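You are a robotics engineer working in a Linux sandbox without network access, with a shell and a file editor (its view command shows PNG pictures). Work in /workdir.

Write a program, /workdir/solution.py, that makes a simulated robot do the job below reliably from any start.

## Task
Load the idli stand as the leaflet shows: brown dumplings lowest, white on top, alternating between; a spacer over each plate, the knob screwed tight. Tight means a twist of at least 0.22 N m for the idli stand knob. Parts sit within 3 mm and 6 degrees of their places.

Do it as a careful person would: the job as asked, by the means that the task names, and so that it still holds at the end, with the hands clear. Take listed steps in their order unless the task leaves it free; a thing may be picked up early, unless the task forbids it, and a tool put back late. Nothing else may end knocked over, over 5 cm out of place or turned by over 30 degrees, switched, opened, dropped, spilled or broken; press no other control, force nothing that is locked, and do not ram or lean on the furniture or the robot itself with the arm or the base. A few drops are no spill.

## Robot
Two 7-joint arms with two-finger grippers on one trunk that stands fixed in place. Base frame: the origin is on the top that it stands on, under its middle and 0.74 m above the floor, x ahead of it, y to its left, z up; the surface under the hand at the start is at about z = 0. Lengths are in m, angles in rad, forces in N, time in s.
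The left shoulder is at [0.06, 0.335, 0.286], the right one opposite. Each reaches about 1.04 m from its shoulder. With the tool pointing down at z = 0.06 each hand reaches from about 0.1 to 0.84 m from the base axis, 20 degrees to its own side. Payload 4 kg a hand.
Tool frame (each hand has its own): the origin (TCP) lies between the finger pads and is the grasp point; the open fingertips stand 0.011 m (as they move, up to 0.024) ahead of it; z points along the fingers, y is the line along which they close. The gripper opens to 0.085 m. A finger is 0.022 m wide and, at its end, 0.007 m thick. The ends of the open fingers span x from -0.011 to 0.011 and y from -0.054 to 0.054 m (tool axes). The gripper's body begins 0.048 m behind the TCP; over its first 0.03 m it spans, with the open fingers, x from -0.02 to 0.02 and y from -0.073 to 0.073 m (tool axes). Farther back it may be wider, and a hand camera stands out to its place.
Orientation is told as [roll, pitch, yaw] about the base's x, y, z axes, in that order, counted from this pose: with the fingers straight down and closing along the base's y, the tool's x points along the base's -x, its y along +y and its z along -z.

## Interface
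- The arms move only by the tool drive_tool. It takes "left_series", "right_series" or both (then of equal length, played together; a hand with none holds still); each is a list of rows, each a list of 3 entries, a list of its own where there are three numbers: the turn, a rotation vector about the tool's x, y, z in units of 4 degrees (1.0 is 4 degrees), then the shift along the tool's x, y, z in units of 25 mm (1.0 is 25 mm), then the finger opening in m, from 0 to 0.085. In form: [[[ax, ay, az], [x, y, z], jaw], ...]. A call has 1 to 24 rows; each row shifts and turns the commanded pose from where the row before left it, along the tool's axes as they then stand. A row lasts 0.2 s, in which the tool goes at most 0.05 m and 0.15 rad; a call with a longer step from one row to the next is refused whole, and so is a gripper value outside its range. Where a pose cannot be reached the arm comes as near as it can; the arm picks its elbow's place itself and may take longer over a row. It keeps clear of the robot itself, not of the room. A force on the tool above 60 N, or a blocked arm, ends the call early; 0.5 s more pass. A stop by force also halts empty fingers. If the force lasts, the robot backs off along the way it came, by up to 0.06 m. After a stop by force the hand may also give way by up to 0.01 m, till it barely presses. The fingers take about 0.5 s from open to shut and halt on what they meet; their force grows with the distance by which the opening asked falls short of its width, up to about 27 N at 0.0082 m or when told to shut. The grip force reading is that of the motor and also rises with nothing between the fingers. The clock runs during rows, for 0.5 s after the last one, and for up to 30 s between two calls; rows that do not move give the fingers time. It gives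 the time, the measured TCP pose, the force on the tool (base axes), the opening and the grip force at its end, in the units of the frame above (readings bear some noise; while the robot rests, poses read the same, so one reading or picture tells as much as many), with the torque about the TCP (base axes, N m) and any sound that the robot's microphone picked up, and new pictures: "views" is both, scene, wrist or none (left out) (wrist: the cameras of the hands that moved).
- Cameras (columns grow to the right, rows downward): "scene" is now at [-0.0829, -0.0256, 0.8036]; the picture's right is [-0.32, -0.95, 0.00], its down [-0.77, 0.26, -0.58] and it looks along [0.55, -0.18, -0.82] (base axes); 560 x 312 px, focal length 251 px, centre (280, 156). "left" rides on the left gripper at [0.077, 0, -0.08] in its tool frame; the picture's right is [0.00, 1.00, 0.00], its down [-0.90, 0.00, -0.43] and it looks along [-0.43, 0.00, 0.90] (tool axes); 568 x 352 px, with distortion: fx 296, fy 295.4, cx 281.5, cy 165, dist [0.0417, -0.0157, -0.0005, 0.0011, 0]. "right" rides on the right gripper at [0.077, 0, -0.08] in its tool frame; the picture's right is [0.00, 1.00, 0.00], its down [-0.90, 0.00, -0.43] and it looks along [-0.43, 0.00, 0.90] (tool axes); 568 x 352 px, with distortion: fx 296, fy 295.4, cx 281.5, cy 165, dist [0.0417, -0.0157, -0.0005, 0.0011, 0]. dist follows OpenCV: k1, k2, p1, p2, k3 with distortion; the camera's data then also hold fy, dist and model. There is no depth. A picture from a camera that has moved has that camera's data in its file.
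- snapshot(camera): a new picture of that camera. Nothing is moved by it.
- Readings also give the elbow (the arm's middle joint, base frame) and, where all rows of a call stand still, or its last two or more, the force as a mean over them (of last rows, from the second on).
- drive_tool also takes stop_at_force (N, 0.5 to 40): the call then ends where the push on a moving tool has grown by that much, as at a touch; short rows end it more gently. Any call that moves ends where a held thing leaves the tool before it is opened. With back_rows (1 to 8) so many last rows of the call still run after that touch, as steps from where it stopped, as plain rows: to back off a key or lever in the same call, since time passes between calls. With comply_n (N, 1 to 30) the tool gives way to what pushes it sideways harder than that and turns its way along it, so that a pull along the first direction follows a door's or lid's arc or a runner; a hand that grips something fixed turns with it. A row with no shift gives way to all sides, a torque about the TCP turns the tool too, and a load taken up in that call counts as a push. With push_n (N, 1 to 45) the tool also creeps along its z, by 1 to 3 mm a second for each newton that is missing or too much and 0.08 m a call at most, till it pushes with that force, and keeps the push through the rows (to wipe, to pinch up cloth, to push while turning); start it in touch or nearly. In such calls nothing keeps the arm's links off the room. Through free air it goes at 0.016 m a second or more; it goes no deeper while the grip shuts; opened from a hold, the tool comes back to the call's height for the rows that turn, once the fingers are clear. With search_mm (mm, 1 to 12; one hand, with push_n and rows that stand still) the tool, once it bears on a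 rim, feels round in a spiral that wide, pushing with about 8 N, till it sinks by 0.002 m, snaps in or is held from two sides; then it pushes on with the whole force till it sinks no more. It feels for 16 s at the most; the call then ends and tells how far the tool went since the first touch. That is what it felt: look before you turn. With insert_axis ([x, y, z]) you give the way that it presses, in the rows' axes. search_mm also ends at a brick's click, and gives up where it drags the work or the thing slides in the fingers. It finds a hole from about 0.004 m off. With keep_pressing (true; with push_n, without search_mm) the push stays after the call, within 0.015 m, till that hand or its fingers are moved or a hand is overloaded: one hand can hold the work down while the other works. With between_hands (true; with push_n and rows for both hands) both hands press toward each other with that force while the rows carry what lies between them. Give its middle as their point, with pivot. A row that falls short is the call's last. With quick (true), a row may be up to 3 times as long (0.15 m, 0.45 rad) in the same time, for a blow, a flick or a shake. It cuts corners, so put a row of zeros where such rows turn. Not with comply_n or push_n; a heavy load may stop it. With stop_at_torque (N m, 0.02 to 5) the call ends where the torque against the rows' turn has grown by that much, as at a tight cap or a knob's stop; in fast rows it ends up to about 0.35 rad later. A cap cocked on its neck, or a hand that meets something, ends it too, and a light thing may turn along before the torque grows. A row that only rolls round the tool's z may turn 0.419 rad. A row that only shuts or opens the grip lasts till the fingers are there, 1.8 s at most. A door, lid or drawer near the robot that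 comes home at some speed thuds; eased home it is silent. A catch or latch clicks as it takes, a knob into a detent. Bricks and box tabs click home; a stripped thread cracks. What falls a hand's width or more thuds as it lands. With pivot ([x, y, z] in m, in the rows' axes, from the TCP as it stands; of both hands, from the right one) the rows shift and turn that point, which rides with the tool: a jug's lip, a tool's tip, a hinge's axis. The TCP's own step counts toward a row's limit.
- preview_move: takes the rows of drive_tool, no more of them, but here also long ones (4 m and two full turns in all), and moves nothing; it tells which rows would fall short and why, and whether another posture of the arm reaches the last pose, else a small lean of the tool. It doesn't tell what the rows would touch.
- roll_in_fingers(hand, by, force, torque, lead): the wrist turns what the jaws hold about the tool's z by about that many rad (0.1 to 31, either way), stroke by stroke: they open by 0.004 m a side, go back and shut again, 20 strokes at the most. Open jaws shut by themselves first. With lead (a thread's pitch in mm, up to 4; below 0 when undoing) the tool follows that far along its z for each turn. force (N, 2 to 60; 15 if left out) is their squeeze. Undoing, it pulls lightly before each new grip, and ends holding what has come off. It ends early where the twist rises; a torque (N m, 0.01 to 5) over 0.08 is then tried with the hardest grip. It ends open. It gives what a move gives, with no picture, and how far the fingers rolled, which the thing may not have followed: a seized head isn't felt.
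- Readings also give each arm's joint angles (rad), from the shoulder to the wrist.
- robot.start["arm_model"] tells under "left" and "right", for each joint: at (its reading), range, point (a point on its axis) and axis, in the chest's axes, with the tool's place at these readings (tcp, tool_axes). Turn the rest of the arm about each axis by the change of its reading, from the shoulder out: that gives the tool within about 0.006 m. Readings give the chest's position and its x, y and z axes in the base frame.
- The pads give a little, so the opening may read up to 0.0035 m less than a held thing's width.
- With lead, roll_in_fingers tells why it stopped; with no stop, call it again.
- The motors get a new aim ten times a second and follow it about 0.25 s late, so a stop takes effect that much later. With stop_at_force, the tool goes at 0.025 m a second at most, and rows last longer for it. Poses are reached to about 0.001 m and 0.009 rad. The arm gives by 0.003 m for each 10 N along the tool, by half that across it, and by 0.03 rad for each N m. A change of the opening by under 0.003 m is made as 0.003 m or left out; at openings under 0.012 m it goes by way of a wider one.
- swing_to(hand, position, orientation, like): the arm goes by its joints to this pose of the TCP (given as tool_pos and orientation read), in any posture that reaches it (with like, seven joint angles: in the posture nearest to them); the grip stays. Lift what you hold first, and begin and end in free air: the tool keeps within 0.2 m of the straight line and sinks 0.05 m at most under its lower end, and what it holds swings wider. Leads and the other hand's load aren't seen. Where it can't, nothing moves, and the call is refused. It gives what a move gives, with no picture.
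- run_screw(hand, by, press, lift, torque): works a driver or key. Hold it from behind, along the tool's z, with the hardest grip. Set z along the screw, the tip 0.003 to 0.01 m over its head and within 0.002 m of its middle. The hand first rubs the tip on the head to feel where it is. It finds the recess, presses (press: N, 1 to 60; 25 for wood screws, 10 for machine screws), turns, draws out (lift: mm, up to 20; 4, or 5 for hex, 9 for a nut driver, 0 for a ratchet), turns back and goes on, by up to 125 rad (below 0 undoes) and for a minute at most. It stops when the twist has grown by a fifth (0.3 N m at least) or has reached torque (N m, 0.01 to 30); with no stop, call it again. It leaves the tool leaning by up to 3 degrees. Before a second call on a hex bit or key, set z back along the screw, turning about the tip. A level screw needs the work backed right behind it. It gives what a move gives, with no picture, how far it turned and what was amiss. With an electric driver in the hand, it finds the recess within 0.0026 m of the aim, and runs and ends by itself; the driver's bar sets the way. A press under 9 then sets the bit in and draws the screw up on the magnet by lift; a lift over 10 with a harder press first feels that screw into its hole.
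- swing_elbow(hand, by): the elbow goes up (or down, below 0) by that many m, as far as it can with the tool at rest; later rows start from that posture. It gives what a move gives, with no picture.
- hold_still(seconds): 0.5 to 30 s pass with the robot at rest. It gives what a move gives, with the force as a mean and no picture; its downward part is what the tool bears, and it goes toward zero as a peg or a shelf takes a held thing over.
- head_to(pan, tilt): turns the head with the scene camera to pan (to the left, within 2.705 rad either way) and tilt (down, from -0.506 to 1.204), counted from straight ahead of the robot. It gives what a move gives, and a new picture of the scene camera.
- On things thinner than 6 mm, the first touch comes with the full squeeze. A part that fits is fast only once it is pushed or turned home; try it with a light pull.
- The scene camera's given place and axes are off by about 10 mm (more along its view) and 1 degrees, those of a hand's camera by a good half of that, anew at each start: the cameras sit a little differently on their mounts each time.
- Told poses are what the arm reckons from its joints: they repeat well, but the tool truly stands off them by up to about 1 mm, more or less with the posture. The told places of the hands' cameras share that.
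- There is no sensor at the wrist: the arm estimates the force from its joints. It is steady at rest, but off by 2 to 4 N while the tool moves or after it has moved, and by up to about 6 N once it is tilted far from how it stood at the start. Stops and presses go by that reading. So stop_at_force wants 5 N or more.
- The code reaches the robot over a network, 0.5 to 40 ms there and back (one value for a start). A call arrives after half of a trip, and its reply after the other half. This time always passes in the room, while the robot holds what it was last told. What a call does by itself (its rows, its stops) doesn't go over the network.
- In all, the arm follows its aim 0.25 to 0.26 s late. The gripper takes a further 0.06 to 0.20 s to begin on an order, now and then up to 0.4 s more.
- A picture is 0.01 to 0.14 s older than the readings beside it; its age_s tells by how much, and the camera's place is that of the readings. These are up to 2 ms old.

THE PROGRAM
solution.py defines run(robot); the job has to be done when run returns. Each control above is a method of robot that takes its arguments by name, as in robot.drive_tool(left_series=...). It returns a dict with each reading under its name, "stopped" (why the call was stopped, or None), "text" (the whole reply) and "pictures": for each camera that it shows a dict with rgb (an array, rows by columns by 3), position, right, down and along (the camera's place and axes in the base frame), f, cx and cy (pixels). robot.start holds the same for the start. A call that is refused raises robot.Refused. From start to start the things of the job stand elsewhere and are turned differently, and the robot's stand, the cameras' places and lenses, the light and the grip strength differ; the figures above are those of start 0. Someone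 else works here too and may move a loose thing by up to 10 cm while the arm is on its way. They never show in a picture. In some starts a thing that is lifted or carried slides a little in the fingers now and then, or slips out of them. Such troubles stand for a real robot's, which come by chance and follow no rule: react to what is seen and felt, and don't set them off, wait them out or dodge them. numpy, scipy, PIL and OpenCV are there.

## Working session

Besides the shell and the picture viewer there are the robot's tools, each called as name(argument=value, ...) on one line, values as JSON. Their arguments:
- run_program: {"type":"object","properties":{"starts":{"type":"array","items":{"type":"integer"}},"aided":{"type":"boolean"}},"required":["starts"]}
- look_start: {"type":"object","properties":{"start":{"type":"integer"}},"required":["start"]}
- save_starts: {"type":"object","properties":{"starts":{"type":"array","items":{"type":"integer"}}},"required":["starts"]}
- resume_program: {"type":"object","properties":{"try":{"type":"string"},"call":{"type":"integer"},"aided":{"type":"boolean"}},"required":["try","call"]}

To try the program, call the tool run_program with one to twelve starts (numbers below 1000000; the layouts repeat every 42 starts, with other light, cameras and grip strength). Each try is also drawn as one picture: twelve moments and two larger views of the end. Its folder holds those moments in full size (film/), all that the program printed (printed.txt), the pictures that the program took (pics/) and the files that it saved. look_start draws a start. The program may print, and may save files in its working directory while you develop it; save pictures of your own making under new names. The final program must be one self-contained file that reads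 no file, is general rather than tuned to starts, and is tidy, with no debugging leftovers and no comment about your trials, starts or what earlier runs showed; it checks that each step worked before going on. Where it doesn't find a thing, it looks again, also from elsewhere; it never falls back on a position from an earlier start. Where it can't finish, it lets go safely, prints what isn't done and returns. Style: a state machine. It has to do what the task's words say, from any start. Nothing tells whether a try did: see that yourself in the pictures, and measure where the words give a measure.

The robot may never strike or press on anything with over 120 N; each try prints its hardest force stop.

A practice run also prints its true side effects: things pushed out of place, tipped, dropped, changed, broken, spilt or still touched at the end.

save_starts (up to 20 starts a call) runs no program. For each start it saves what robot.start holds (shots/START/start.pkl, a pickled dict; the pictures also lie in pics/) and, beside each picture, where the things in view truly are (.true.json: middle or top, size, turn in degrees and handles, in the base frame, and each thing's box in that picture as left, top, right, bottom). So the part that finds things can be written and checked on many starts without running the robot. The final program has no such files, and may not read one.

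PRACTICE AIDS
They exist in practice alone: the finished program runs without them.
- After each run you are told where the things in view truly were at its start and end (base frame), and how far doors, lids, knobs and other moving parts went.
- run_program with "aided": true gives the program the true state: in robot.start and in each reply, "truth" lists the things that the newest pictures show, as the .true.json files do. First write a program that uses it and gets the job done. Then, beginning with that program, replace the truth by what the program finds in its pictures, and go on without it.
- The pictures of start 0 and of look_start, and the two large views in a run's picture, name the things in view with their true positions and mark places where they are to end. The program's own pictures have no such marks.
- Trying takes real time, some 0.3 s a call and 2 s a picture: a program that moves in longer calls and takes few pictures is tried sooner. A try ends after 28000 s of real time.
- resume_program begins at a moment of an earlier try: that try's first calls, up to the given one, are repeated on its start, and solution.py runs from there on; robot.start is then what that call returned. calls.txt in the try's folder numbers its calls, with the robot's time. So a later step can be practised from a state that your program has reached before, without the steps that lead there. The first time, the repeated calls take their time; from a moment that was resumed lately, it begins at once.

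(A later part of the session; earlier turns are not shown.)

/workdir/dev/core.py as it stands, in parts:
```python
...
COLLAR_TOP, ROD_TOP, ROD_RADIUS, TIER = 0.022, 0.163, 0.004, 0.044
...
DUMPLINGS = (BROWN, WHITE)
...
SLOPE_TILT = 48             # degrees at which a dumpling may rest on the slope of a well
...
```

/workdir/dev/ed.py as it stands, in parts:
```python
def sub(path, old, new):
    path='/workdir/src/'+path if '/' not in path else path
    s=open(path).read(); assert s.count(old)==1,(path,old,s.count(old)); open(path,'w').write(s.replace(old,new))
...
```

```bash
cd /workdir/dev; cat ../src/f_when_seen.py
```

```text
# ---------------------------------------------------------------- finding parts in pictures

def freedom(shifts=(), spins=(), axes=np.eye(3)):
    """The ways a part may differ from a guess: likely shifts along and turns about the given axes."""
    rows = [np.r_[size * axis, 0, 0, 0] for size, axis in zip(shifts, axes.T) if size]
    return np.array(rows + [np.r_[0, 0, 0, size * axis] for size, axis in zip(spins, axes.T) if size])


STANDING = freedom((0.02, 0.02), (0, 0, 0.2))
STACKED = freedom((0.02, 0.02, 0.002), (0.02, 0.02, 0.2))


@dataclass
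class Sighting:
    """A part as fitted to one picture."""
    thing: Thing
    shown: float            # the share of its outline that the picture shows
    support: float          # the share of that which lies on an edge
    holes: dict             # of a plate: the pixels of the steam holes that were found
    inside: dict            # its colour
    outside: dict           # the colour round it
    leeway: float           # by how much its height may be off

    def contrast(self, name):
        return self.inside[name] - self.outside[name]


def outline(view, thing, skin=None):
    """Points of a part, or of some of its skin, on its outline in a picture, and the outward normals there."""
    points, normals = thing.skin() if skin is None else skin, ring(1, 0, 48)[:, :2]
    return points[(view.project(thing.place(points)) @ normals.T).argmax(0)], normals


def nearest_edges(view, pixels, normals, reach, shade=None):
    """The likeliest colour edge along each normal: how far out it lies, and how strong it is.

    With `shade`, an image of the view, the edges are those at which it falls off outward.
    """
    steps = np.arange(-np.ceil(reach) - 1, np.ceil(reach) + 1.1, 0.5)
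    lines = pixels[:, None] + normals[:, None] * steps[:, None]
    aside = normals[:, None, ::-1] * (1, -1)
    values = sum(view.sample(view.colour if shade is None else shade, lines + side * aside) for side in (-1, 0, 1)) / 3
    slope = -np.gradient(values, 0.5, axis=1)
    if shade is None:
        slope = np.linalg.norm(slope, axis=-1) / (values[..., 0].mean(1)[:, None] + 15)
    before, here, after = slope[:, :-2], slope[:, 1:-1], slope[:, 2:]
    peaks = np.where((here >= before) & (here > after) & view.shows(lines)[:, 1:-1], here, 0)
    best = np.arange(len(pixels)), (peaks * np.exp(-(steps[1:-1] / reach) ** 2)).argmax(1)
    bend = np.minimum(before[best] + after[best] - 2 * here[best], -1e-6)
    return steps[1:-1][best[1]] + np.clip(0.25 * (before[best] - after[best]) / bend, -0.3, 0.3), peaks[best]


def steam_holes(view, plate, slack, scales=(1.0,)):
    """Looks for the pattern of holes on a plate's face; returns the plate that fits and the holes' pixels."""
    step = 0.0005
    face = level_grid((0, 0), step * np.ceil((0.072 * max(scales) + slack) / step), step, PLATE_FACE)
    pixels = view.project(plate.place(face))
    picture = view.sample(view.colour, pixels)
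    blur = [cv2.GaussianBlur(picture, (0, 0), size / step) for size in (0.0009, 0.0022)]
    spot = (blur[0] - blur[1]) / (blur[1][..., :1] + 15)
    strength = np.hypot(np.minimum(spot[..., 0], 0), np.linalg.norm(spot[..., 1:], axis=-1))
    strength *= ndimage.minimum_filter(view.shows(pixels), 11)
    peaks = (strength == ndimage.maximum_filter(strength, 7)) & (strength > 0.018)
    if peaks.sum() < 3:
        return plate, {}
    distance, nearest = ndimage.distance_transform_edt(~peaks, step, return_indices=True)
    matches = np.minimum(strength[tuple(nearest)], 0.08) * np.exp(-(distance / 0.0014) ** 2)
    shifts = level_grid((0, 0), slack, 0.001).reshape(-1, 3)
    turns = np.arange(-45, 45) * DEG
    patterns = np.multiply.outer(scales, STEAM_HOLES @ np.swapaxes(turn(2, turns), 1, 2))

    def cells(points):
        return np.round(points[..., 1::-1] / step).astype(int) @ (len(face), 1)

    places = cells(patterns)[:, :, None] + cells(shifts)[:, None] + matches.size // 2
    best = np.unravel_index(matches.ravel()[places].sum(-1).argmax(), places.shape[:3])
    found = {}
    for index in np.flatnonzero(distance.ravel()[places[best]] < 0.0016):
        row, column = nearest.reshape(2, -1)[:, places[best][index]]
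        patch = np.s_[max(row - 4, 0):row + 5, max(column - 4, 0):column + 5]
        weights = np.maximum(strength[patch] - 0.5 * strength[row, column], 0)[..., None]
        found[index] = (pixels[patch] * weights).sum((0, 1)) / weights.sum()
    middle = view.origin + (plate.place(shifts[best[2]] + PLATE_FACE * UP) - view.origin) / scales[best[0]]
    return Thing(PLATE, middle - PLATE_FACE * plate.axes[:, 2], plate.axes @ turn(2, turns[best[1]])), found


def fit(view, guess, ways=STANDING, reach=0.004, skin=None):
    """Moves a guess, in the given ways, until it lies on the part's edges and holes in a picture."""
    scale = view.scale_at(guess.middle)
    noise = np.hypot(0.5, guess.kind.rough * scale)
    shade = None
    if guess.kind in DUMPLINGS and ways is STANDING and guess.bottom > COLLAR_TOP:   # not the well's rim
        shade = view.light if guess.kind is WHITE else view.redness + 0.02 * view.colour[..., 1]
    if guess.kind in (PLATE, STAND) and not view.trusted:       # the camera may be off along its view
        ways, reach = np.vstack([ways, np.r_[0.012 * view.axes[:, 2], 0, 0, 0]]), max(reach, 0.008)
    amounts, thing, holes = np.zeros(len(ways) + 1), guess, {}
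    rounds = [max(reach * scale, 3), max(reach * scale / 2, 3 * noise), 3 * noise]
    for number, span in enumerate(rounds):
        if guess.kind is PLATE and number:
            turned, holes = steam_holes(view, thing, 0.003 if number == 1 else 0.001)
            guess, thing = (Thing(PLATE, part.at, part.axes @ thing.axes.T @ turned.axes) for part in (guess, thing))
        points, normals = outline(view, thing, skin)
        pixels = view.project(thing.place(points))
        shown = view.shows(pixels - 2 * normals) & view.shows(pixels + 2 * normals)
        if shown.sum() < 8:
            return None
        offsets, strength = nearest_edges(view, pixels, normals, span, shade)
        edges = (pixels * normals).sum(1) + offsets
        weights = shown * np.minimum(strength / 0.06, 1) / noise * (0.4 if len(holes) > 4 else 1)
        marks, targets = STEAM_HOLES[list(holes)], np.reshape(list(holes.values()), (-1, 2))

        def misses(amounts):
            part = guess.moved(amounts[:-1] @ ways)
            seen = view.project(part.place(np.vstack([points, marks])))
            off_edge = (seen[:len(points)] * normals).sum(1) + amounts[-1] * noise / 2 - edges
            return np.r_[weights * off_edge, (seen[len(points):] - targets).ravel() / 0.4, amounts]

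        amounts = least_squares(misses, amounts, loss="cauchy", f_scale=span / noise / 2, xtol=1e-3, ftol=1e-3).x
        thing = guess.moved(amounts[:-1] @ ways)
        left = np.abs(misses(amounts)[:len(points)]) / np.maximum(weights, 1e-6)
        support = ((left < max(span / 1.5, 2 * noise)) & (strength > 0.025))[shown].mean()
        if support < 0.4:
            return None
    middle = view.project(thing.middle)
    inner = np.vstack([middle + share * (pixels[shown] - middle) for share in (0.55, 0.75)])
    outer = (pixels + normals * (2.5 + 0.0015 * scale))[shown]
    inside, outside = ({name: float(np.median(view.sample(getattr(view, name), band)))
                        for name in ("light", "warmth", "redness", "yellowness")} for band in (inner, outer))
    return Sighting(thing, shown.mean(), support, holes, inside, outside, 0.005 if view.trusted else 0.025)


def fit_standing(view, guess, ways=STANDING, reach=0.004):
    """Fits a part by its outline; a spacer by its top face, where that outshines the outline."""
    sighting = fit(view, guess, ways, reach)
    if guess.kind is SPACER and not confirmed(sighting):
        by_face = fit(view, guess, ways, reach, SPACER_FACE)
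        if by_face and by_face.support > 0.9 and by_face.contrast("light") > 0.2:
            return by_face
    return sighting


def prominence(view, kind):
    """A picture in which this kind of part is bright against the table and the tray."""
    if kind is SPACER:
        return view.yellowness * (view.redness > -0.05)
    if kind is KNOB:
        return -0.5 * view.light - view.warmth
    if kind is WHITE:
        return view.light - 0.5 * view.warmth
    if kind is BROWN:
        return 2 * (np.minimum(view.redness, 0.15) - view.yellowness)
    return 0.3 * view.light - view.warmth


def disc_contrast(values, counts, step, radius, least=(0.4, 0.4)):
    """On a grid, by how much a disc's values pass those round it; nan where too few cells count."""
    radii = np.linalg.norm(level_grid((0, 0), step * np.ceil((1.2 * radius + 0.0075) / step), step), axis=-1)
    counts, means = counts.astype(np.float32), []
    for area, enough in zip((radii < radius, (radii > radius + step) & (radii < radii[0].min() + step / 2)), least):
        total, share = (cv2.filter2D(image, -1, area / area.sum(), borderType=cv2.BORDER_CONSTANT)
                        for image in (values * counts, counts))
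        means.append(total / np.where(share > enough, share, np.nan))
    return means[0] - means[1]


def roundness(colours, step, radius):
    """On a grid, how well the edges round each cell run along a circle."""
    colours = cv2.GaussianBlur(colours, (0, 0), 0.8)
    down, right = np.gradient(colours, axis=(0, 1)) / (colours[..., :1] + 15)
    edges = ((right + 1j * down) ** 2).sum(-1) / ((right ** 2 + down ** 2).sum(-1) + 0.0004)
    offsets = level_grid((0, 0), step * np.ceil(1.5 * radius / step), step) @ (1, 1j, 0)
    band = np.exp(-((np.abs(offsets) - radius) / 0.002) ** 2)
    circle = band / band.sum() * np.exp(2j * np.angle(offsets))
    return sum(cv2.filter2D(part(edges).astype(np.float32), -1, part(circle)) for part in (np.real, np.imag))


def blobs(view, kind, z):
    """Pixels where a picture has a blob like this kind of part standing at height z, the likeliest first."""
    def canvas(step, spread):
        half = min(spread * (view.origin[2] - z), 0.5)
        return view.project(level_grid(view.onto([view.centre], z)[0], half, step, z + kind.waist))

    def peaks(pixels, step, score, least):
        score = np.nan_to_num(score)
        best = (score == ndimage.maximum_filter(score, int(2 * kind.radius / step))) & (score > least)
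        return [pixel for pixel in pixels[best][np.argsort(-score[best])] if coloured_like(view, kind, pixel, z)]

    step = 0.004 if kind.radius > 0.05 else 0.0025
    pixels = canvas(step, 1.4)
    contrast = disc_contrast(view.sample(prominence(view, kind), pixels), view.shows(pixels), step, kind.radius)
    found = peaks(pixels, step, contrast, 0.12)[:9]
    if kind is BROWN:       # on the table's wood it shows more by its round outline than by its colour
        step = 0.0015
        pixels = canvas(step, 1.0)
        redness, yellowness = (view.sample(image, pixels) for image in (view.redness, view.yellowness))
        brown = view.shows(pixels) & (ndimage.uniform_filter(redness) > 0.13) & (yellowness < 0.3)
        score = roundness(view.sample(view.colour, pixels), step, kind.radius) + 6 * np.minimum(
            disc_contrast(-yellowness, ndimage.binary_erosion(brown), step, kind.radius - 0.0015, (0.75, 0.3)), 0.08)
        found = peaks(pixels, step, score, 0.5)[:3] + found
    return found


def has_colours(kind, redness, yellowness):
    if kind is SPACER:
        return redness > -0.03 and yellowness > 0.4
    if kind is BROWN:
        return redness > 0.125 + 0.3 * yellowness and yellowness < 0.2
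    return -0.15 < redness < 0.18 and abs(yellowness) < 0.35


def coloured_like(view, kind, pixel, z):
    """Whether the patch round a pixel has the colours of this kind of part."""
    patch = pixel + ring(0.55 * kind.radius * view.focal[0] / (view.origin[2] - z), 0, 12)[:, :2]
    return has_colours(kind, *(np.median(view.sample(image, patch)) for image in (view.redness, view.yellowness)))


def recognised(sighting):
    """Whether a fit has the outline and the colours of its kind, and stands out as that kind does."""
    if sighting is None:
        return False
    kind = sighting.thing.kind
    if kind is PLATE and len(sighting.holes) >= 6 and sighting.support > 0.5:
        return True
    lighter, warmer = sighting.contrast("light"), sighting.contrast("warmth")
    stands_out = {WHITE: lighter > 0.3, KNOB: lighter < 0.05 and lighter + warmer < -0.35,
                  PLATE: warmer < -0.12, STAND: warmer < -0.12}.get(kind, True)
    return (sighting.shown > 0.45 and sighting.support > 0.8 and stands_out
            and has_colours(kind, sighting.inside["redness"], sighting.inside["yellowness"]))


def confirmed(sighting):
    """Whether a fit bears out a part that is known to be about there; glare may wash out its colours."""
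    return recognised(sighting) or sighting is not None and sighting.shown > 0.45 and sighting.support > 0.85 and (
        abs(sighting.contrast("light")) + abs(sighting.contrast("warmth")) > 0.12)


def in_fingers(sighting):
    """Whether a fit shows the part that should be between the fingers."""
    if sighting is None or sighting.thing.kind is PLATE:
        return sighting is not None and len(sighting.holes) >= 3 and sighting.support > 0.6
    return sighting.support > 0.62 and has_colours(
        sighting.thing.kind, sighting.inside["redness"], sighting.inside["yellowness"])


def in_place(sighting, goal):
    """Whether a fit shows the part at or near its goal on the stand, where steel is all round it."""
    if sighting is None or abs(sighting.thing.at[2] - goal.at[2]) > sighting.leeway:
        return False
    if goal.kind in (PLATE, STAND):
        unmoved = gap(sighting.thing.at, goal.at) < 0.004 and sighting.shown > 0.22 and sighting.support > 0.9
        return unmoved or recognised(sighting) and (goal.kind is STAND or len(sighting.holes) >= 3)
    return (sighting.support > 0.65 and (goal.kind is not WHITE or sighting.contrast("light") > 0.15)
            and has_colours(goal.kind, sighting.inside["redness"], sighting.inside["yellowness"]))


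def spot(view, kind, floor):
    """The parts of one kind in a picture; floor(point) is the height that a part there stands on."""
    found = []
    for pixel in blobs(view, kind, floor(None)):
        z = floor(view.onto([pixel], floor(None) + kind.waist)[0])
        guess = Thing(kind, at_height(view.onto([pixel], z + kind.waist)[0], z))
        sighting = fit_standing(view, guess, reach=0.005)
        if recognised(sighting) and all(gap(sighting.thing.at, other.thing.at) > kind.radius for other in found):
            sighting.thing.at[2] = z
            found.append(sighting)
    return found


def blobs_near(view, part, within):
    """A part moved to each of the blobs of its kind that are near it, the nearest first."""
    pixels = blobs(view, part.kind, part.bottom)
    shifts = view.onto(pixels, part.middle[2]) - part.middle if pixels else []
    return [Thing(part.kind, part.at + shift, part.axes) for shift in sorted(shifts, key=np.linalg.norm)
            if np.linalg.norm(shift) < within]


def find_near(view, guess, ways, accept, others=()):
    """Fits a part at its expected place; failing that, where its like shows nearby, away from the others."""
    def by_holes(plate):
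        plate, holes = steam_holes(view, plate, 0.016, (1.0,) if view.trusted else np.arange(0.88, 1.13, 0.02))
        return [plate] if len(holes) >= 5 else []

    first = by_holes(guess) if guess.kind is PLATE and not view.trusted else []
    sighting = fit(view, first[0], ways, 0.003) if first else fit_standing(view, guess, ways, 0.007)
    if accept(sighting):
        return sighting
    guesses = blobs_near(view, guess, 0.15)
    if guess.kind is PLATE:
        guesses = chain(chain.from_iterable(map(by_holes, [guess] + guesses[:3])), guesses)
    for moved in guesses:
        sighting = fit_standing(view, moved, ways, 0.005)
        if accept(sighting) and recognised(sighting) and all(gap(moved.at, other.at) > 0.03 for other in others):
            return sighting
    return None


def evenly(corners, count):
    """Evenly spaced pixels along a closed line, and its normals there."""
    corners = np.vstack([corners, corners[:1]])
    run = np.r_[0, np.cumsum(np.linalg.norm(np.diff(corners, axis=0), axis=1))]
    pixels = np.stack([np.interp(np.linspace(0, run[-1], count, endpoint=False), run, axis) for axis in corners.T], -1)
    along = np.roll(pixels, 1, 0) - np.roll(pixels, -1, 0)
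    return pixels, along[:, ::-1] * (1, -1) / np.maximum(np.linalg.norm(along, axis=1, keepdims=True), 1e-6)


def edge_match(view, part):
    """How well a picture's edges run along the outline and base of a part, and the part shifted to fit."""
    skin = view.project(part.place(part.skin(36)))
    lines = [evenly(cv2.convexHull(skin.astype(np.float32))[:, 0], 60)]
    if (view.origin - part.at) @ part.axes[:, 2] < 0:
        lines.append(evenly(skin[:36], 24))
    pixels, normals = map(np.vstack, zip(*lines))
    shifts = level_grid((0, 0), 0.005 * view.scale_at(part.middle), 1.0)[..., :2].reshape(-1, 1, 2)
    right, down = (view.sample(slope, pixels + shifts) for slope in view.slopes)
    across = np.linalg.norm(right * normals[:, :1] + down * normals[:, 1:], axis=-1)
    along = np.linalg.norm(right * normals[:, 1:] - down * normals[:, :1], axis=-1)
    scores = ((across - along) / (across + along + 0.05) * view.shows(pixels + shifts)).mean(1)
    shifted = view.onto(view.project(part.middle) + shifts[scores.argmax()], part.middle[2])[0]
    return scores.max(), Thing(part.kind, part.at + shifted - part.middle, part.axes)


def pleats(view, dumpling):
    """How plainly the ten pleats of an upright dumpling show round its tip, from 0 to 1."""
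    heights = np.arange(0.015, 0.0291, 0.002)
    radii = np.interp(heights, *np.array(dumpling.kind.profile).T[::-1])
    rings = np.array([ring(radius, z, 60) for radius, z in zip(radii, heights)])
    shifts = level_grid((0, 0), 0.002 * view.scale_at(dumpling.middle), 1.0)[..., :2].reshape(-1, 1, 1, 2)
    pixels = view.project(dumpling.place(rings)) + shifts
    light = view.sample(view.light, pixels)
    ripple = (light - ndimage.uniform_filter1d(light, 6, axis=-1, mode="wrap")) * view.shows(pixels)
    power = np.abs(np.fft.rfft(np.clip(ripple, -0.03, 0.03).mean(1), axis=-1)) ** 2
    return float((power[:, 10] / (power[:, 3:20].sum(1) + 1e-9)).max())


def attitude(views, guess, poses=None):
    """How a part lies near a guess, or None if the pictures show none. The first picture tells its place.

    `poses` are the pairs of tilt and heading to choose from; if left out, all in which it can rest.
    """
    kind = guess.kind
    tilts = kind.rests + (SLOPE_TILT,) * (kind in DUMPLINGS and guess.bottom > COLLAR_TOP)
    poses = poses or [(0.0, 0.0)] + [(tilt * DEG, heading * DEG) for tilt in tilts
                                     for heading in range(0, 360 if tilt < 180 else 1, 15)]
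    scores, parts = np.zeros(len(poses)), None
    for view in views:
        places = [guess] + [blob for blob in blobs_near(view, guess, 0.02)[:1] if gap(blob.at, guess.at) > 0.002]
        matches = [max((edge_match(view, resting(kind, place.middle, guess.bottom, *pose)) for place in places),
                       key=itemgetter(0)) for pose in poses]
        scores += [score for score, _ in matches]
        if kind in DUMPLINGS and poses[0][0] == 0:
            scores[0] += 0.2 * (pleats(view, matches[0][1]) - 0.27)
        parts = parts or [part for _, part in matches]
    least = 0.25 if kind is not BROWN else 0.21 if len(views) > 1 else 0.16
    return parts[scores.argmax()] if scores.max() / len(views) > least else None


def measure_mount(views, sightings, plate):
    """A hand camera's mount, and the scatter in pixels, from its pictures of one plate at rest.

    The holes of one picture share the arm's error, so their mean counts for less than their pattern.
    """
    ways = freedom((0.01, 0.01, 0.0005), (0, 0, 0.1))
    spread = np.array([0.01, 0.01, 0.01, 0.006, 0.006, 0.01])

    def pixel_misses(amounts):
        part = plate.moved(amounts[6:] @ ways)
        for view, sighting in zip(views, sightings):
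            view.remount(amounts[:6] * spread)
            yield view.project(part.place(STEAM_HOLES[list(sighting.holes)])) - list(sighting.holes.values())

    def misses(amounts):
        return np.concatenate([amounts] + [np.r_[off.mean(0) / 0.6, (off - off.mean(0)).ravel() / 0.2]
                                           for off in pixel_misses(amounts)])

    amounts = least_squares(misses, np.zeros(6 + len(ways)), loss="soft_l1", f_scale=2.0).x
    return amounts[:6] * spread, np.percentile(np.abs(np.vstack(list(pixel_misses(amounts)))), 80)
```

```bash
cd /workdir/dev; cat > e11.py <<'E'
from ed import *
sub(W if False else '../src/f_when_seen.py', "    tilts = kind.rests + (SLOPE_TILT,) * (kind in DUMPLINGS and guess.bottom > COLLAR_TOP)\n",
 "    tilts = kind.rests + ((SLOPE_TILT,) if kind in DUMPLINGS and guess.bottom > COLLAR_TOP else ())\n")
E
cat ed.py; sed -i 's|    tilts = kind.rests + (SLOPE_TILT,) \* (kind in DUMPLINGS and guess.bottom > COLLAR_TOP)|    tilts = kind.rests + ((SLOPE_TILT,) if kind in DUMPLINGS and guess.bottom > COLLAR_TOP else ())|' ../src/f_when_seen.py; grep -n SLOPE_TILT ../src/f_when_seen.py; cat ../src/g_plan.py ../src/h_world.py
```

```text
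def sub(path, old, new):
    path='/workdir/src/'+path if '/' not in path else path
    s=open(path).read(); assert s.count(old)==1,(path,old,s.count(old)); open(path,'w').write(s.replace(old,new))
def between(path, first, last, new):
    path='/workdir/src/'+path if '/' not in path else path
    s=open(path).read(); assert s.count(first)==1,(first,s.count(first)); a=s.index(first); b=s.index(last,a) if last else len(s)
    open(path,'w').write(s[:a]+new+s[b:])
A,B,D,E,T,F,G,W,K,J='a_head.py b_arm.py d_view.py e_room.py f_things.py f_when_seen.py g_plan.py h_world.py k_rig.py m_job.py'.split()
342:    tilts = kind.rests + ((SLOPE_TILT,) if kind in DUMPLINGS and guess.bottom > COLLAR_TOP else ())

# ---------------------------------------------------------------- obstacles and planning

LINK_PADDING = 0.015        # by how much the links' balls are wider than the links


class Obstacles:
    """The table's top, upright cylinders, convex solids and balls."""

    def __init__(self):
        self.posts, self.solids, self.balls = [], [], []

    def add_solid(self, patch, faces, margin):
        """A convex solid from (outward normal, point on the face) pairs in a patch's frame."""
        normals = np.array([np.divide(n, np.linalg.norm(n)) for n, _ in faces]) @ turn(2, patch.heading).T
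        points = patch.world([point for _, point in faces])
        self.solids.append((normals, (normals * points).sum(1) + margin))

    def add_box(self, patch, top, margin, lean=0.0, bottom=-1.0):
        """A box over a patch; its face on the -y side leans back by `lean` over its height."""
        x, y = patch.size / 2
        self.add_solid(patch, [((1, 0, 0), (x, 0, 0)), ((-1, 0, 0), (-x, 0, 0)),
                               ((0, 1, 0), (0, y, 0)), ((0, -top, lean), (0, -y, 0)),
                               ((0, 0, 1), (0, 0, top)), ((0, 0, -1), (0, 0, bottom))], margin)

    def clearance(self, balls, posts=()):
        """The least distance of any of the balls (..., n, 4) from the obstacles and further posts."""
        balls = np.asarray(balls, np.float32)
        x, y, z = balls[..., 0], balls[..., 1], balls[..., 2]
        least = z.copy()
        for px, py, radius, top in np.array(self.posts + list(posts), np.float32).reshape(-1, 4):
            aside, above = np.hypot(x - px, y - py) - radius, z - top
            outside = np.hypot(np.maximum(aside, 0), np.maximum(above, 0))
            least = np.minimum(least, outside + np.minimum(np.maximum(aside, above), 0))
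        for normals, offsets in self.solids:
            least = np.minimum(least, np.max([balls[..., :3] @ n - d for n, d in zip(normals, offsets)], 0))
        for bx, by, bz, radius in np.array(self.balls, np.float32).reshape(-1, 4):
            least = np.minimum(least, np.sqrt((x - bx) ** 2 + (y - by) ** 2 + (z - bz) ** 2) - radius)
        return np.nan_to_num((least - balls[..., 3]).min(-1), nan=-1.0)


def own_column(arm):
    """The arm's fixed lower part, which its hand has to keep off."""
    return [(*arm.shoulder[:2], 0.060, 0.20), (*arm.shoulder[:2], 0.066, arm.shoulder[2] + 0.06)]


def arm_clearance(arm, obstacles, joints, hand):
    position, axes, elbow, wrist = arm.forward(joints)
    return np.minimum(obstacles.clearance(arm.link_balls(elbow, wrist)) + LINK_PADDING,
                      obstacles.clearance(carried(hand, position, axes), own_column(arm)))


@dataclass
class Postures:
    """For each of some tool paths and each wrist branch, the best way for an arm to follow it."""
    cost: np.ndarray        # (paths, 2); inf where there is none
    joints: np.ndarray      # (paths, 2, 7) at the last point of the path


def postures(arm, obstacles, points, axes, hand, room=0.002):
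    """Rates straight tool paths, given as points (paths, n, 3) with fixed tool axes (paths, 3, 3)."""
    twists, flips = np.array([0, 0.35, -0.35, 0.7, -0.7, 1.1, -1.1]), np.array([1, -1])
    joints = arm.inverse(points[:, None, None], axes[:, None, None, None],
                         twists[:, None], flips[:, None, None])
    slack = arm.slack(joints).min(-1)
    with np.errstate(invalid="ignore"):
        jump = np.abs(np.diff(joints, axis=-2)).max((-1, -2), initial=0)
        fine = (slack > 0.1) & (jump < 0.8)
    cost = np.full(fine.shape, np.inf)
    paths = np.flatnonzero(fine.any((1, 2)))
    if len(paths):
        spare = np.full(len(points), -1.0)
        spare[paths] = obstacles.clearance(carried(hand, points[paths], axes[paths, None]),
                                           own_column(arm)).min(-1)
        fine &= (spare > room)[:, None, None]
        path, _, twist = np.nonzero(fine)
        good = joints[fine]
        links = obstacles.clearance(arm.link_balls(*arm.forward(good)[2:])).min(-1, initial=1)

        def short(value, enough):
            return np.maximum(0, 1 - value / enough) ** 2

        cost[fine] = np.where(links < 0.005, np.inf, (
            3 * short(slack[fine], 0.5) + 3 * short(good[..., 3].min(-1), 0.8)
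            + 2 * short(np.abs(good[..., 5]).min(-1), 0.45) + 3 * short(spare[path], 0.015)
            + 3 * short(np.pi - np.abs(good[..., 0]).max(-1), 1.4) + 2 * short(links, 0.06)
            + 0.4 * twists[twist] ** 2 + 0.5 * jump[fine]))
    best = cost.argmin(-1)[..., None]
    return Postures(np.take_along_axis(cost, best, -1)[..., 0],
                    np.take_along_axis(joints[..., -1, :], best[..., None], -2)[..., 0, :])


def finite(costs):
    """Costs in which those of impossible postures are infinite, rather than undefined."""
    return np.where(np.isnan(costs), np.inf, costs)


def travel_cost(a, b):
    """A measure for the swing between two sets of joint angles."""
    return np.sqrt((((a - b) * [1.5, 1.5, 1.2, 1.0, 0.7, 0.7, 0.4]) ** 2).sum(-1))


def joint_line(a, b, step=0.035):
    return np.linspace(a, b, 2 + int(travel_cost(a, b) / step))


def route(arm, obstacles, start, goal, hand, upright=None):
    """Joint angles to swing through from start to goal, or None.

    With `upright`, a direction in the tool frame, that direction is kept pointing roughly up.
    """
    ends = arm_clearance(arm, obstacles, np.array([start, goal]), hand)

    def passable(joints):
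        need = np.minimum(margin, np.minimum(ends[0] - 0.002 + 0.04 * travel_cost(joints, start),
                                             ends[1] - 0.002 + 0.04 * travel_cost(joints, goal)))
        fine = arm_clearance(arm, obstacles, joints, hand) > need
        return fine if upright is None else fine & ((arm.forward(joints)[1] @ upright)[:, 2] > np.cos(tilt))

    def joined(a, b):
        line = joint_line(a, b)[1:]
        return passable(line[::6]).all() and passable(line).all()

    def raised(joints):
        position, axes = arm.forward(joints)[:2]
        inward = np.r_[(arm.shoulder - position)[:2], 0]
        shifts = np.array([rise * UP + share * inward for rise in (0.06, 0.13, 0.22) for share in (0, 0.2, -0.2)])
        return arm.inverse(position + shifts, axes, joints[2] * arm.sign[2], np.sign(joints[5]))

    random = np.random.default_rng(0)
    for tilt, margin, count, spread in ((20 * DEG, 0.022, 150, 0.25), (45 * DEG, 0.018, 300, 0.5),
                                        (np.pi, 0.014, 500, 0.9)):
        if not passable(np.array([start, goal])).all():
            continue
        between = start + random.random((count, 1)) * (goal - start) + random.normal(0, spread, (count, 7))
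        nodes = np.vstack([raised(start), raised(goal), between])
        nodes = nodes[arm.slack(nodes) > 0.1]
        nodes = np.vstack([start, goal, nodes[passable(nodes)][:70]])
        lengths = travel_cost(nodes[:, None], nodes[None]) + 0.3
        checked = set()
        for _ in range(250):
            distance, before = dijkstra(lengths, indices=1, return_predecessors=True)
            if not np.isfinite(distance[0]):
                break
            path = [0]
            while path[-1] != 1:
                path.append(before[path[-1]])
            for a, b in zip(path, path[1:]):
                if (a, b) not in checked and not joined(nodes[a], nodes[b]):
                    lengths[a, b] = lengths[b, a] = np.inf
                    break
                checked.add((a, b))
            else:
                return [stop for a, b in zip(path, path[1:]) for stop in short_swings(arm, nodes[a], nodes[b])]
    return None


def short_swings(arm, a, b):
    """Splits a swing until the tool stays close to the straight line in each part."""
    path = arm.forward(np.linspace(a, b, 11))[0]
    stray = np.linalg.norm(path - np.linspace(path[0], path[-1], 11), axis=1).max()
    sag = min(path[0, 2], path[-1, 2]) - path[:, 2].min()
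    if stray < 0.11 and sag < 0.03 and np.abs(a - b).max() < 2.6:
        return [b]
    return short_swings(arm, a, (a + b) / 2) + short_swings(arm, (a + b) / 2, b)


# ---------------------------------------------------------------- what stands where

HEADINGS = np.arange(36) * 10 * DEG
TRUNK_FOOT, TRUNK_NECK = (0.0, 0.0, 0.056, 0.05), (0.0, 0.0, 0.046, 0.10)
TRUNK_BRACKET = Patch(np.array([-0.028, 0.0, 0.0]), 0.0, np.array([0.208, 0.064]))
BRACKET_BOTTOM, BRACKET_TOP = 0.08, 0.114
MAST_AT, MAST_SLOPE, MAST_RADIUS = 0.031, -0.258, 0.026     # its middle is at x = MAST_AT + MAST_SLOPE * z
HEAD = (-0.11, 0.0, 0.80, 0.14)
CAMERA = np.array([0.077, 0.0, -0.08])
BETWEEN_FINGERS = turn(1, -21 * DEG) @ UP       # lines of sight in the tool frame
PAST_LOAD = [turn(1, -9 * DEG) @ turn(0, side * 30 * DEG) @ UP for side in (-1, 1)]
PLUMB_WAY = 0.03                                # so much of the way down to a part is always plumb
TIPPING = (-42 * DEG, 66 * DEG)                 # the widest leans near the table
SUPPLY = {PLATE: 3, SPACER: 3, KNOB: 1, BROWN: 6, WHITE: 6}


def opposite(side):
    return SIDES[1 - SIDES.index(side)]


@dataclass
class Transfer:
    """One way to take a part and put it somewhere else."""
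    cost: float
    side: str
    part: Thing
    goal: Thing
    pick_heading: float
    pick_lean: float
    place_lean: float
    pick_joints: np.ndarray
    place_joints: np.ndarray


class World:
    """The program's picture of the table, and the planning that rests on it."""

    def __init__(self, arms):
        self.arms = arms
        self.table = self.leaflet = self.tray = self.stand = None
        self.loose = []         # parts that lie about
        self.stack = []         # parts that are on the stand
        self.parked = {}        # side: joint angles at which that arm waits
        self.fallen = False     # whether a part may have fallen
        self.mirages = []       # what looked like a fallen part, and was none

    def things(self):
        return self.loose + self.stack + ([self.stand] if self.stand else [])

    def mounted(self):
        """The stand and all that is on it, in its place or not."""
        return [self.stand, *self.stack, *filter(self.on_stand, self.loose)] if self.stand else []

    def top(self):
        """The highest plate on the stand, or the bare stand."""
        return next((part for part in reversed(self.mounted()) if part.kind is PLATE), self.stand)

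    def lacking(self, kind):
        return SUPPLY[kind] - sum(part.kind is kind for part in self.loose + self.stack)

    def on_stand(self, part):
        return part.kind is not STAND and part.bottom > 0.015

    def plate_under(self, part):
        """The plate that a small part lies on or over, or None."""
        plates = [plate for plate in [self.top()] + self.loose if plate and plate.kind is PLATE and part.kind.rests]
        return next((plate for plate in plates
                     if gap(part.middle, plate.at) < PLATE.radius - 0.006 and part.middle[2] > plate.at[2]), None)

    def overhung(self, part):
        """Whether a part lies so close to the stand that it could not be lifted past the plates."""
        return (self.top().kind is PLATE and part is not self.stand and not self.on_stand(part)
                and gap(part.middle, self.stand.at) < PLATE.radius + part.kind.radius)

    def ground(self, point):
        """The height of the table or the tray at a point."""
        return TRAY_FLOOR if point is not None and self.tray and self.tray.inset(point) > 0 else 0.0

    def floor(self, part):
        """The height of what a fallen part would lie on."""
        plate = self.plate_under(part)
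        if plate is None:
            return self.ground(part.middle)
        in_well = min(gap(part.middle, well_of(plate, index)) for index in range(4)) < 0.012
        return plate.at[2] + (WELL_FLOOR if in_well else PLATE_FACE)

    def deck(self, part):
        """The height that the fingers stay above beside a part."""
        if part.kind is STAND:
            return max(other.at[2] + other.kind.height for other in self.mounted()) + 0.0015
        plate = self.plate_under(part)
        return (plate.at[2] + PLATE_FACE if plate else part.bottom) + 0.0025

    # ------------------------------------------------------------ keeping up to date

    def discover_stand(self, view):
        """Takes the best sighting of a bare stand, if it is plain enough not to be a half-hidden plate."""
        plates = [part for part in self.loose if part.kind is PLATE]
        sightings = [s for s in spot(view, STAND, lambda _: 0.0) if s.shown > 0.7 and self.table.inset(s.thing.at) > 0
                     and all(gap(s.thing.at, plate.at) > PLATE.radius for plate in plates)]
        sighting = max(sightings, key=lambda s: s.shown * s.support, default=None)
        self.stand = sighting and sighting.thing
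        return sighting

    def follow_stand(self, view, new_plate=None, slack=0.0):
        """Finds the stand, its top plate or one just put on; the stack follows a shift of more than `slack`."""
        top = new_plate or self.top()
        if top is None:
            return self.discover_stand(view)
        sighting = find_near(view, top, STACKED if top.kind is PLATE else STANDING, lambda s: in_place(s, top),
                             [part for part in self.loose if part.kind is PLATE and not self.on_stand(part)])
        if sighting is None:
            return None
        if gap(sighting.thing.at, top.at) >= (slack if view.trusted and sighting.shown > 0.5 else 0.012):
            self.shift_stand(top.at, sighting.thing.at,
                             sighting.thing.yaw - top.yaw if sighting.holes and not new_plate else 0.0)
        return sighting

    def shift_stand(self, old, new, angle=0.0):
        """Takes the stand and all that is on it from one point to another, turning it about that point."""
        old, new, spin = at_height(old, 0), at_height(new, 0), turn(2, angle)
        for part in self.mounted():
            part.at, part.axes = new + spin @ (part.at - old), spin @ part.axes

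    def observe(self, view):
        """Brings everything up to date with a picture taken by an empty hand."""
        x, y = self.leaflet.size / 2 + 0.004
        view.cover(self.leaflet.world([(a, b, z) for a in np.linspace(-x, x, 9) for b, z in (
< truncated lines 305-352 >
...    z = plate.at[2] + WELL_FLOOR if plate else 0.0
            wells = [view.project(well_of(plate, index) + kind.waist * UP) for index in range(4 if plate else 0)]
            for pixel in blobs(view, kind, z) + [pixel for pixel in wells if coloured_like(view, kind, pixel, z)]:
                floor = self.floor(resting(kind, view.onto([pixel], z + kind.waist)[0], z))
                guess = resting(kind, view.onto([pixel], floor + kind.waist)[0], floor)
                part = abs(floor - z) < 0.015 and self.is_new(view, guess) and attitude([view], guess)
                if part and self.is_new(view, part):
                    self.loose.append(Thing(kind, at_height(part.middle, floor), doubt=True))

    # ------------------------------------------------------------ obstacles

    def obstacles(self, other_arm=None, without=()):
        """Everything but the given things; `other_arm` is the (side, joints) of the resting arm."""
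        found = Obstacles()
        found.posts += [TRUNK_FOOT, TRUNK_NECK]
        found.balls.append(HEAD)
        found.add_box(TRUNK_BRACKET, BRACKET_TOP, 0.0, bottom=BRACKET_BOTTOM)
        found.add_solid(Patch(np.zeros(3), 0.0, np.zeros(2)), [
            (normal, (MAST_AT, 0, 0)) for normal in ((1, 0, -MAST_SLOPE), (-1, 0, MAST_SLOPE), (0, 1, 0), (0, -1, 0))],
            MAST_RADIUS)
        shoulders = self.table.local([arm.shoulder for arm in self.arms.values()])
        for normal, edge in (((0, 1, 0), self.table.size[1] / 2 - 0.01), ((1, 0, 0), self.table.size[0] / 2 + 0.02),
                             ((-1, 0, 0), self.table.size[0] / 2 + 0.02)):
            wall = np.multiply(normal, max(edge, (shoulders @ normal).max() + 0.11))
            found.add_solid(self.table, [(np.negative(normal), wall)], 0.0)
        nestling = any(self.leaflet.inset(part.middle) > -0.025 for part in without)    # the fingers have to go close
        found.add_box(self.leaflet, LEAFLET_HEIGHT, -0.003 if nestling else 0.006 if self.stand else 0.025,
                      LEAFLET_LEAN)
        if self.stand is None:
            found.add_box(self.table, ROD_TOP, 0.0)
        if self.tray:
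            found.add_box(self.tray, TRAY_FLOOR, 0.0)
            for axis in (0, 1):
                for sign in (-1, 1):
                    size, middle = self.tray.size.copy(), np.zeros(3)
                    size[axis], middle[axis] = 0.008, sign * (size[axis] / 2 - 0.004)
                    found.add_box(Patch(self.tray.world(middle), self.tray.heading, size), TRAY_RIM, 0.0)
        for thing in self.things():
            if thing not in without:
                found.posts += thing.posts()
        if other_arm:
            arm = self.arms[other_arm[0]]
            found.posts += own_column(arm)
            position, axes, elbow, wrist = arm.forward(other_arm[1])
            coarse = np.array([(0.01, 0, z, 0.085) for z in (-0.04, -0.11, -0.18, -0.25)])
            found.balls += list(np.vstack([arm.link_balls(elbow, wrist), carried(coarse, position, axes)])
                                + [0, 0, 0, 0.02])
        return found

    def around(self, side, without=()):
        """The obstacles for one arm while the other one is parked."""
        other = opposite(side)
        return self.obstacles((other, self.parked[other]), without)

    def choose_parking(self):
        """Folds each arm high over its base, turned as far outward as the walls allow."""
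        obstacles = self.obstacles()
        for side, arm in self.arms.items():
            outward = np.sign(arm.shoulder[1]) * np.arange(-0.3, 1.21, 0.1)
            joints = np.array([(pan, lift, 0, 1.55 - lift, 0, 1.6, 0)
                               for pan in outward for lift in (-0.15, 0.05, -0.35)]) * arm.sign
            room = arm_clearance(arm, obstacles, joints, hand_balls(0.085))
            away = joints[:, 0] * arm.sign[0] * np.sign(arm.shoulder[1])
            self.parked[side] = joints[np.argmax(np.minimum(room, 0.08) + 0.02 * away - 0.01 * joints[:, 1])]

    def free_spots(self, part, near, count):
        """Some places with room for this part, the nearest to a point first; for a dumpling, the tray's first."""
        points = level_grid(near, 0.6, 0.025).reshape(-1, 3)
        radius = part.kind.radius + 0.05
        obstacles = self.obstacles(without=[part])
        obstacles.posts += [post for arm in self.arms.values() for post in own_column(arm)]
        obstacles.posts.append((*self.stand.at[:2], PLATE.radius + 0.06, ROD_TOP))
        rims = points[:, None] + np.vstack([ring(radius - 0.01, 0.012, 16), ring(radius / 2, 0.012, 8)])
        free = obstacles.clearance(np.concatenate([rims, np.full(rims.shape[:2] + (1,), 0.01)], -1)) > 0
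        free &= self.table.inset(points) > radius + 0.03
        others = np.array([thing.middle for thing in self.things() if thing is not part])
        on_tray = (self.tray.inset(points) > 0.035) & (part.kind in DUMPLINGS) & (
            np.linalg.norm((points[:, None] - others)[..., :2], axis=-1).min(1) > 0.055)
        points[on_tray, 2] = TRAY_FLOOR
        order = np.argsort(np.linalg.norm(points - at_height(near, 0), axis=1) - on_tray)
        spots = []
        for point in points[order[(free | on_tray)[order]]]:
            if len(spots) < count and all(gap(point, other) > 0.06 for other in spots):
                spots.append(point)
        return spots

    # ------------------------------------------------------------ planning

    def viewpoints(self, side, point, distance, leans, sight=BETWEEN_FINGERS, balls=None):
        """(cost, joints) of the postures from which a hand's camera has a point on a given line of sight."""
        options, obstacles = [], self.around(side)
        for lean in np.multiply(leans, DEG):
            axes = tool_axes(HEADINGS, lean)
            positions = point - axes @ (CAMERA + distance * sight)
            rated = postures(self.arms[side], obstacles, positions[:, None], axes,
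                             hand_balls(0.085) if balls is None else balls, room=0.025)
            slant = np.arccos(np.clip(-UP @ axes[0] @ sight, -1, 1))
            options += [(cost + 2 * slant, joints) for cost, joints
                        in zip(rated.cost.ravel(), rated.joints.reshape(-1, 7)) if np.isfinite(cost)]
        return options

    def in_sight(self, side, joints, part):
        """Whether nothing stands between a part and a hand's camera in this posture."""
        position, axes = self.arms[side].forward(joints)[:2]
        line = np.linspace(part.middle, position + axes @ CAMERA, 20)[3:]
        return self.obstacles(without=[part]).clearance(np.c_[line, np.full(len(line), 0.008)]) > 0

    def hover(self, part):
        """From the grip on a part to where the hand stands first: above it, and clear of the trunk's bracket."""
        if self.on_stand(part):
            return max(ROD_TOP + 0.025 - part.at[2], 0.07) * UP
        return 0.09 * UP + 0.05 * flat(bearing((0, 0), part.at)) * (TRUNK_BRACKET.inset(part.at) > -0.045)

    def grip(self, part, heading, lean):
        """Where the TCP goes to hold a part: a toppled one by its middle, and clear of what it lies on."""
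        kind = part.kind
        if part.upset:
            point = part.middle - tool_axes(heading, lean)[..., 2] * (fingertip(kind.width) - 0.3 * kind.radius)
        else:
            point = part.at + grip_offset(kind, heading, lean)
        point[..., 2] = np.maximum(point[..., 2], self.deck(part) + finger_drop(kind, lean))
        return point

    def approaches(self, side, part, lean, headings, obstacles):
        """Rates the ways down to the grip on a part."""
        rises = np.vstack([np.zeros(3), np.linspace(PLUMB_WAY * UP, self.hover(part), 4)])
        return postures(self.arms[side], obstacles, self.grip(part, headings, lean)[:, None] + rises,
                        tool_axes(headings, lean), hand_balls(part.kind.clear))

    def keyed(self, goal):
        """Whether it matters how the part is turned at this goal."""
        return goal.kind is PLATE and self.on_stand(goal) and goal.at[2] > COLLAR_TOP + TIER / 2

    def has_room_at(self, point):
        """Whether the stand, as far as it is loaded, could be put at this point."""
        radius = PLATE.radius if self.stack else STAND.radius
        return (self.tray.inset(point) < -STAND.radius - 0.006 and self.leaflet.inset(point) < -PLATE.radius
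                and self.table.inset(point) > PLATE.radius
                and all(gap(point, part.middle) > radius + part.kind.radius + 0.004 for part in self.loose))

    def stand_can_go(self, shift):
        """Whether there is room for the stand after this shift, and on its way there."""
        length = np.linalg.norm(shift)
        return all(self.has_room_at(self.stand.at + shift * way / length)
                   for way in [*np.arange(0.05, length, 0.02), length])

    def within_reach(self, goal, point, ease=7.0, leans=None):
        """Whether a hand could get at a goal on the stand, were the stand at this point and bare."""
        obstacles = {side: self.around(side, self.mounted()) for side in SIDES}
        for found in obstacles.values():
            found.posts += Thing(STAND, at_height(point, 0)).posts()
        return any(self.approaches(side, goal, lean, HEADINGS[::2], obstacles[side]).cost.min() < ease
                   for lean in np.multiply(leans or goal.kind.leans, DEG) for side in SIDES)

    def can_build_at(self, point, ease):
        """Whether a hand could stand plumb over a stand at this point, for the knob, and get at all its wells."""
        wells = point + ring(WELL_CIRCLE, COLLAR_TOP + WELL_FLOOR, 8)
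        return (self.within_reach(Thing(KNOB, at_height(point, ROD_TOP)), point, ease, (0,))
                and all(self.within_reach(Thing(BROWN, well), point, ease + 3) for well in wells))

    def stays_in_reach(self, part):
        """Whether a part could still be taken with all plates on the stand."""
        if gap(part.at, self.stand.at) > 0.17:
            return True
        for side in SIDES:
            obstacles = self.around(side, [part])
            obstacles.posts.append((*self.stand.at[:2], PLATE.radius, ROD_TOP - 0.015))
            for lean in np.multiply(part.kind.leans[:1 if part.kind is KNOB else 4], DEG):
                if self.approaches(side, part, lean, HEADINGS, obstacles).cost.min() < 3:
                    return True
        return False

    def transfers(self, part, goal, joints, without=()):
        """The ways to bring a part to a goal, the best first; `joints` is how the arms stand."""
        if self.overhung(part):
            return []
        options = []
        shift = goal.yaw - part.yaw if self.keyed(goal) else 0.0
        leans = (0,) if part.kind is KNOB and self.on_stand(goal) else part.kind.leans
        for side in SIDES:
            obstacles = self.around(side, [part, *without])
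            for rank, lean in enumerate(np.multiply(leans, DEG)):
                if options and 0.25 * rank > min(option.cost for option in options):
                    break
                pick = self.approaches(side, part, lean, HEADINGS, obstacles)
                if not np.isfinite(pick.cost).any():
                    continue
                place = self.approaches(side, goal, lean, HEADINGS + shift, obstacles)
                first, second = pick.joints.reshape(-1, 7), place.joints.reshape(-1, 7)
                total = (0.25 * rank + pick.cost.reshape(-1, 1) + place.cost.reshape(1, -1)
                         + 0.1 * travel_cost(first, joints[side])[:, None]
                         + 0.3 * travel_cost(first[:, None], second[None]))
                total = finite(total)
                steps = np.arange(len(first)) // 2
                if self.keyed(goal):
                    total[(steps[:, None] - steps) % (len(HEADINGS) // 4) != 0] = np.inf
                if part.kind is STAND:      # it is moved in a straight line, without a turn
                    total[~np.eye(len(total), dtype=bool)] = np.inf
                for i in np.argsort(total.min(1))[:3]:
                    j = total[i].argmin()
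                    if np.isfinite(total[i, j]):
                        options.append(Transfer(total[i, j], side, part, goal, HEADINGS[steps[i]],
                                                lean, lean, first[i], second[j]))
        return sorted(options, key=attrgetter("cost"))

    def turnings(self, part, joints):
        """The ways to put a toppled part on a free spot, the best first.

        Where the fingers can shut across its axis, the wrist tips it toward upright on the way.
        """
        if self.overhung(part):
            return []
        options, pointing = [], bearing((0, 0), part.axes[:, 2])
        goals = [Thing(part.kind, point, doubt=True) for point in self.free_spots(part, part.middle, 14)]
        skews = np.array([0, -15, 15, -35, 35, -55, 55, -72, 72, 90]) * DEG
        tips = part.tilt * ((np.abs(skews) < 40 * DEG) | (part.tilt > 150 * DEG))
        for side in SIDES:
            obstacles, picks = self.around(side, [part]), []
            for way, lean in product((1, -1), np.linspace(*TIPPING, 10)):
                headings = pointing + skews + np.pi * (way < 0)
                rated = self.approaches(side, part, lean, headings, obstacles)
                after = np.clip(lean + way * tips, *TIPPING)
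                costs = rated.cost + (4 * np.maximum(part.tilt - np.abs(after - lean) - 10 * DEG, 0)
                                      + 3 * np.sin(part.tilt) * np.abs(skews))[:, None]
                i, flip = np.unravel_index(costs.argmin(), costs.shape)
                if np.isfinite(costs[i, flip]):
                    picks.append((costs[i, flip], headings[i], lean, after[i], rated.joints[i, flip]))
            for (cost, heading, lean, after, first), goal in product(sorted(picks, key=itemgetter(0))[:4], goals):
                rated = self.approaches(side, goal, after, HEADINGS[::2], obstacles)
                total = finite(rated.cost + 0.3 * travel_cost(rated.joints, first))
                if np.isfinite(total.min()):
                    whole = cost + total.min() + 0.1 * travel_cost(first, joints[side])
                    options.append(Transfer(whole, side, part, goal, heading, lean, after,
                                            first, rated.joints.reshape(-1, 7)[total.argmin()]))
        return sorted(options, key=attrgetter("cost"))


def cover_rod(view, stand):
    view.cover(stand.place(np.vstack([ring(ROD_RADIUS + 0.001, z, 12) for z in (COLLAR_TOP, ROD_TOP)])))


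def plainly_shows(view, part):
    """Whether a picture would have to show the part if it were there."""
    shown = view.shows(view.project(part.place(1.15 * part.skin(12)))).mean()
    return (view.scale_at(part.middle) > 650 and (view.origin - part.middle) @ UP > gap(view.origin, part.at)
            and shown > (0.7 if part.kind is PLATE else 0.9))
```

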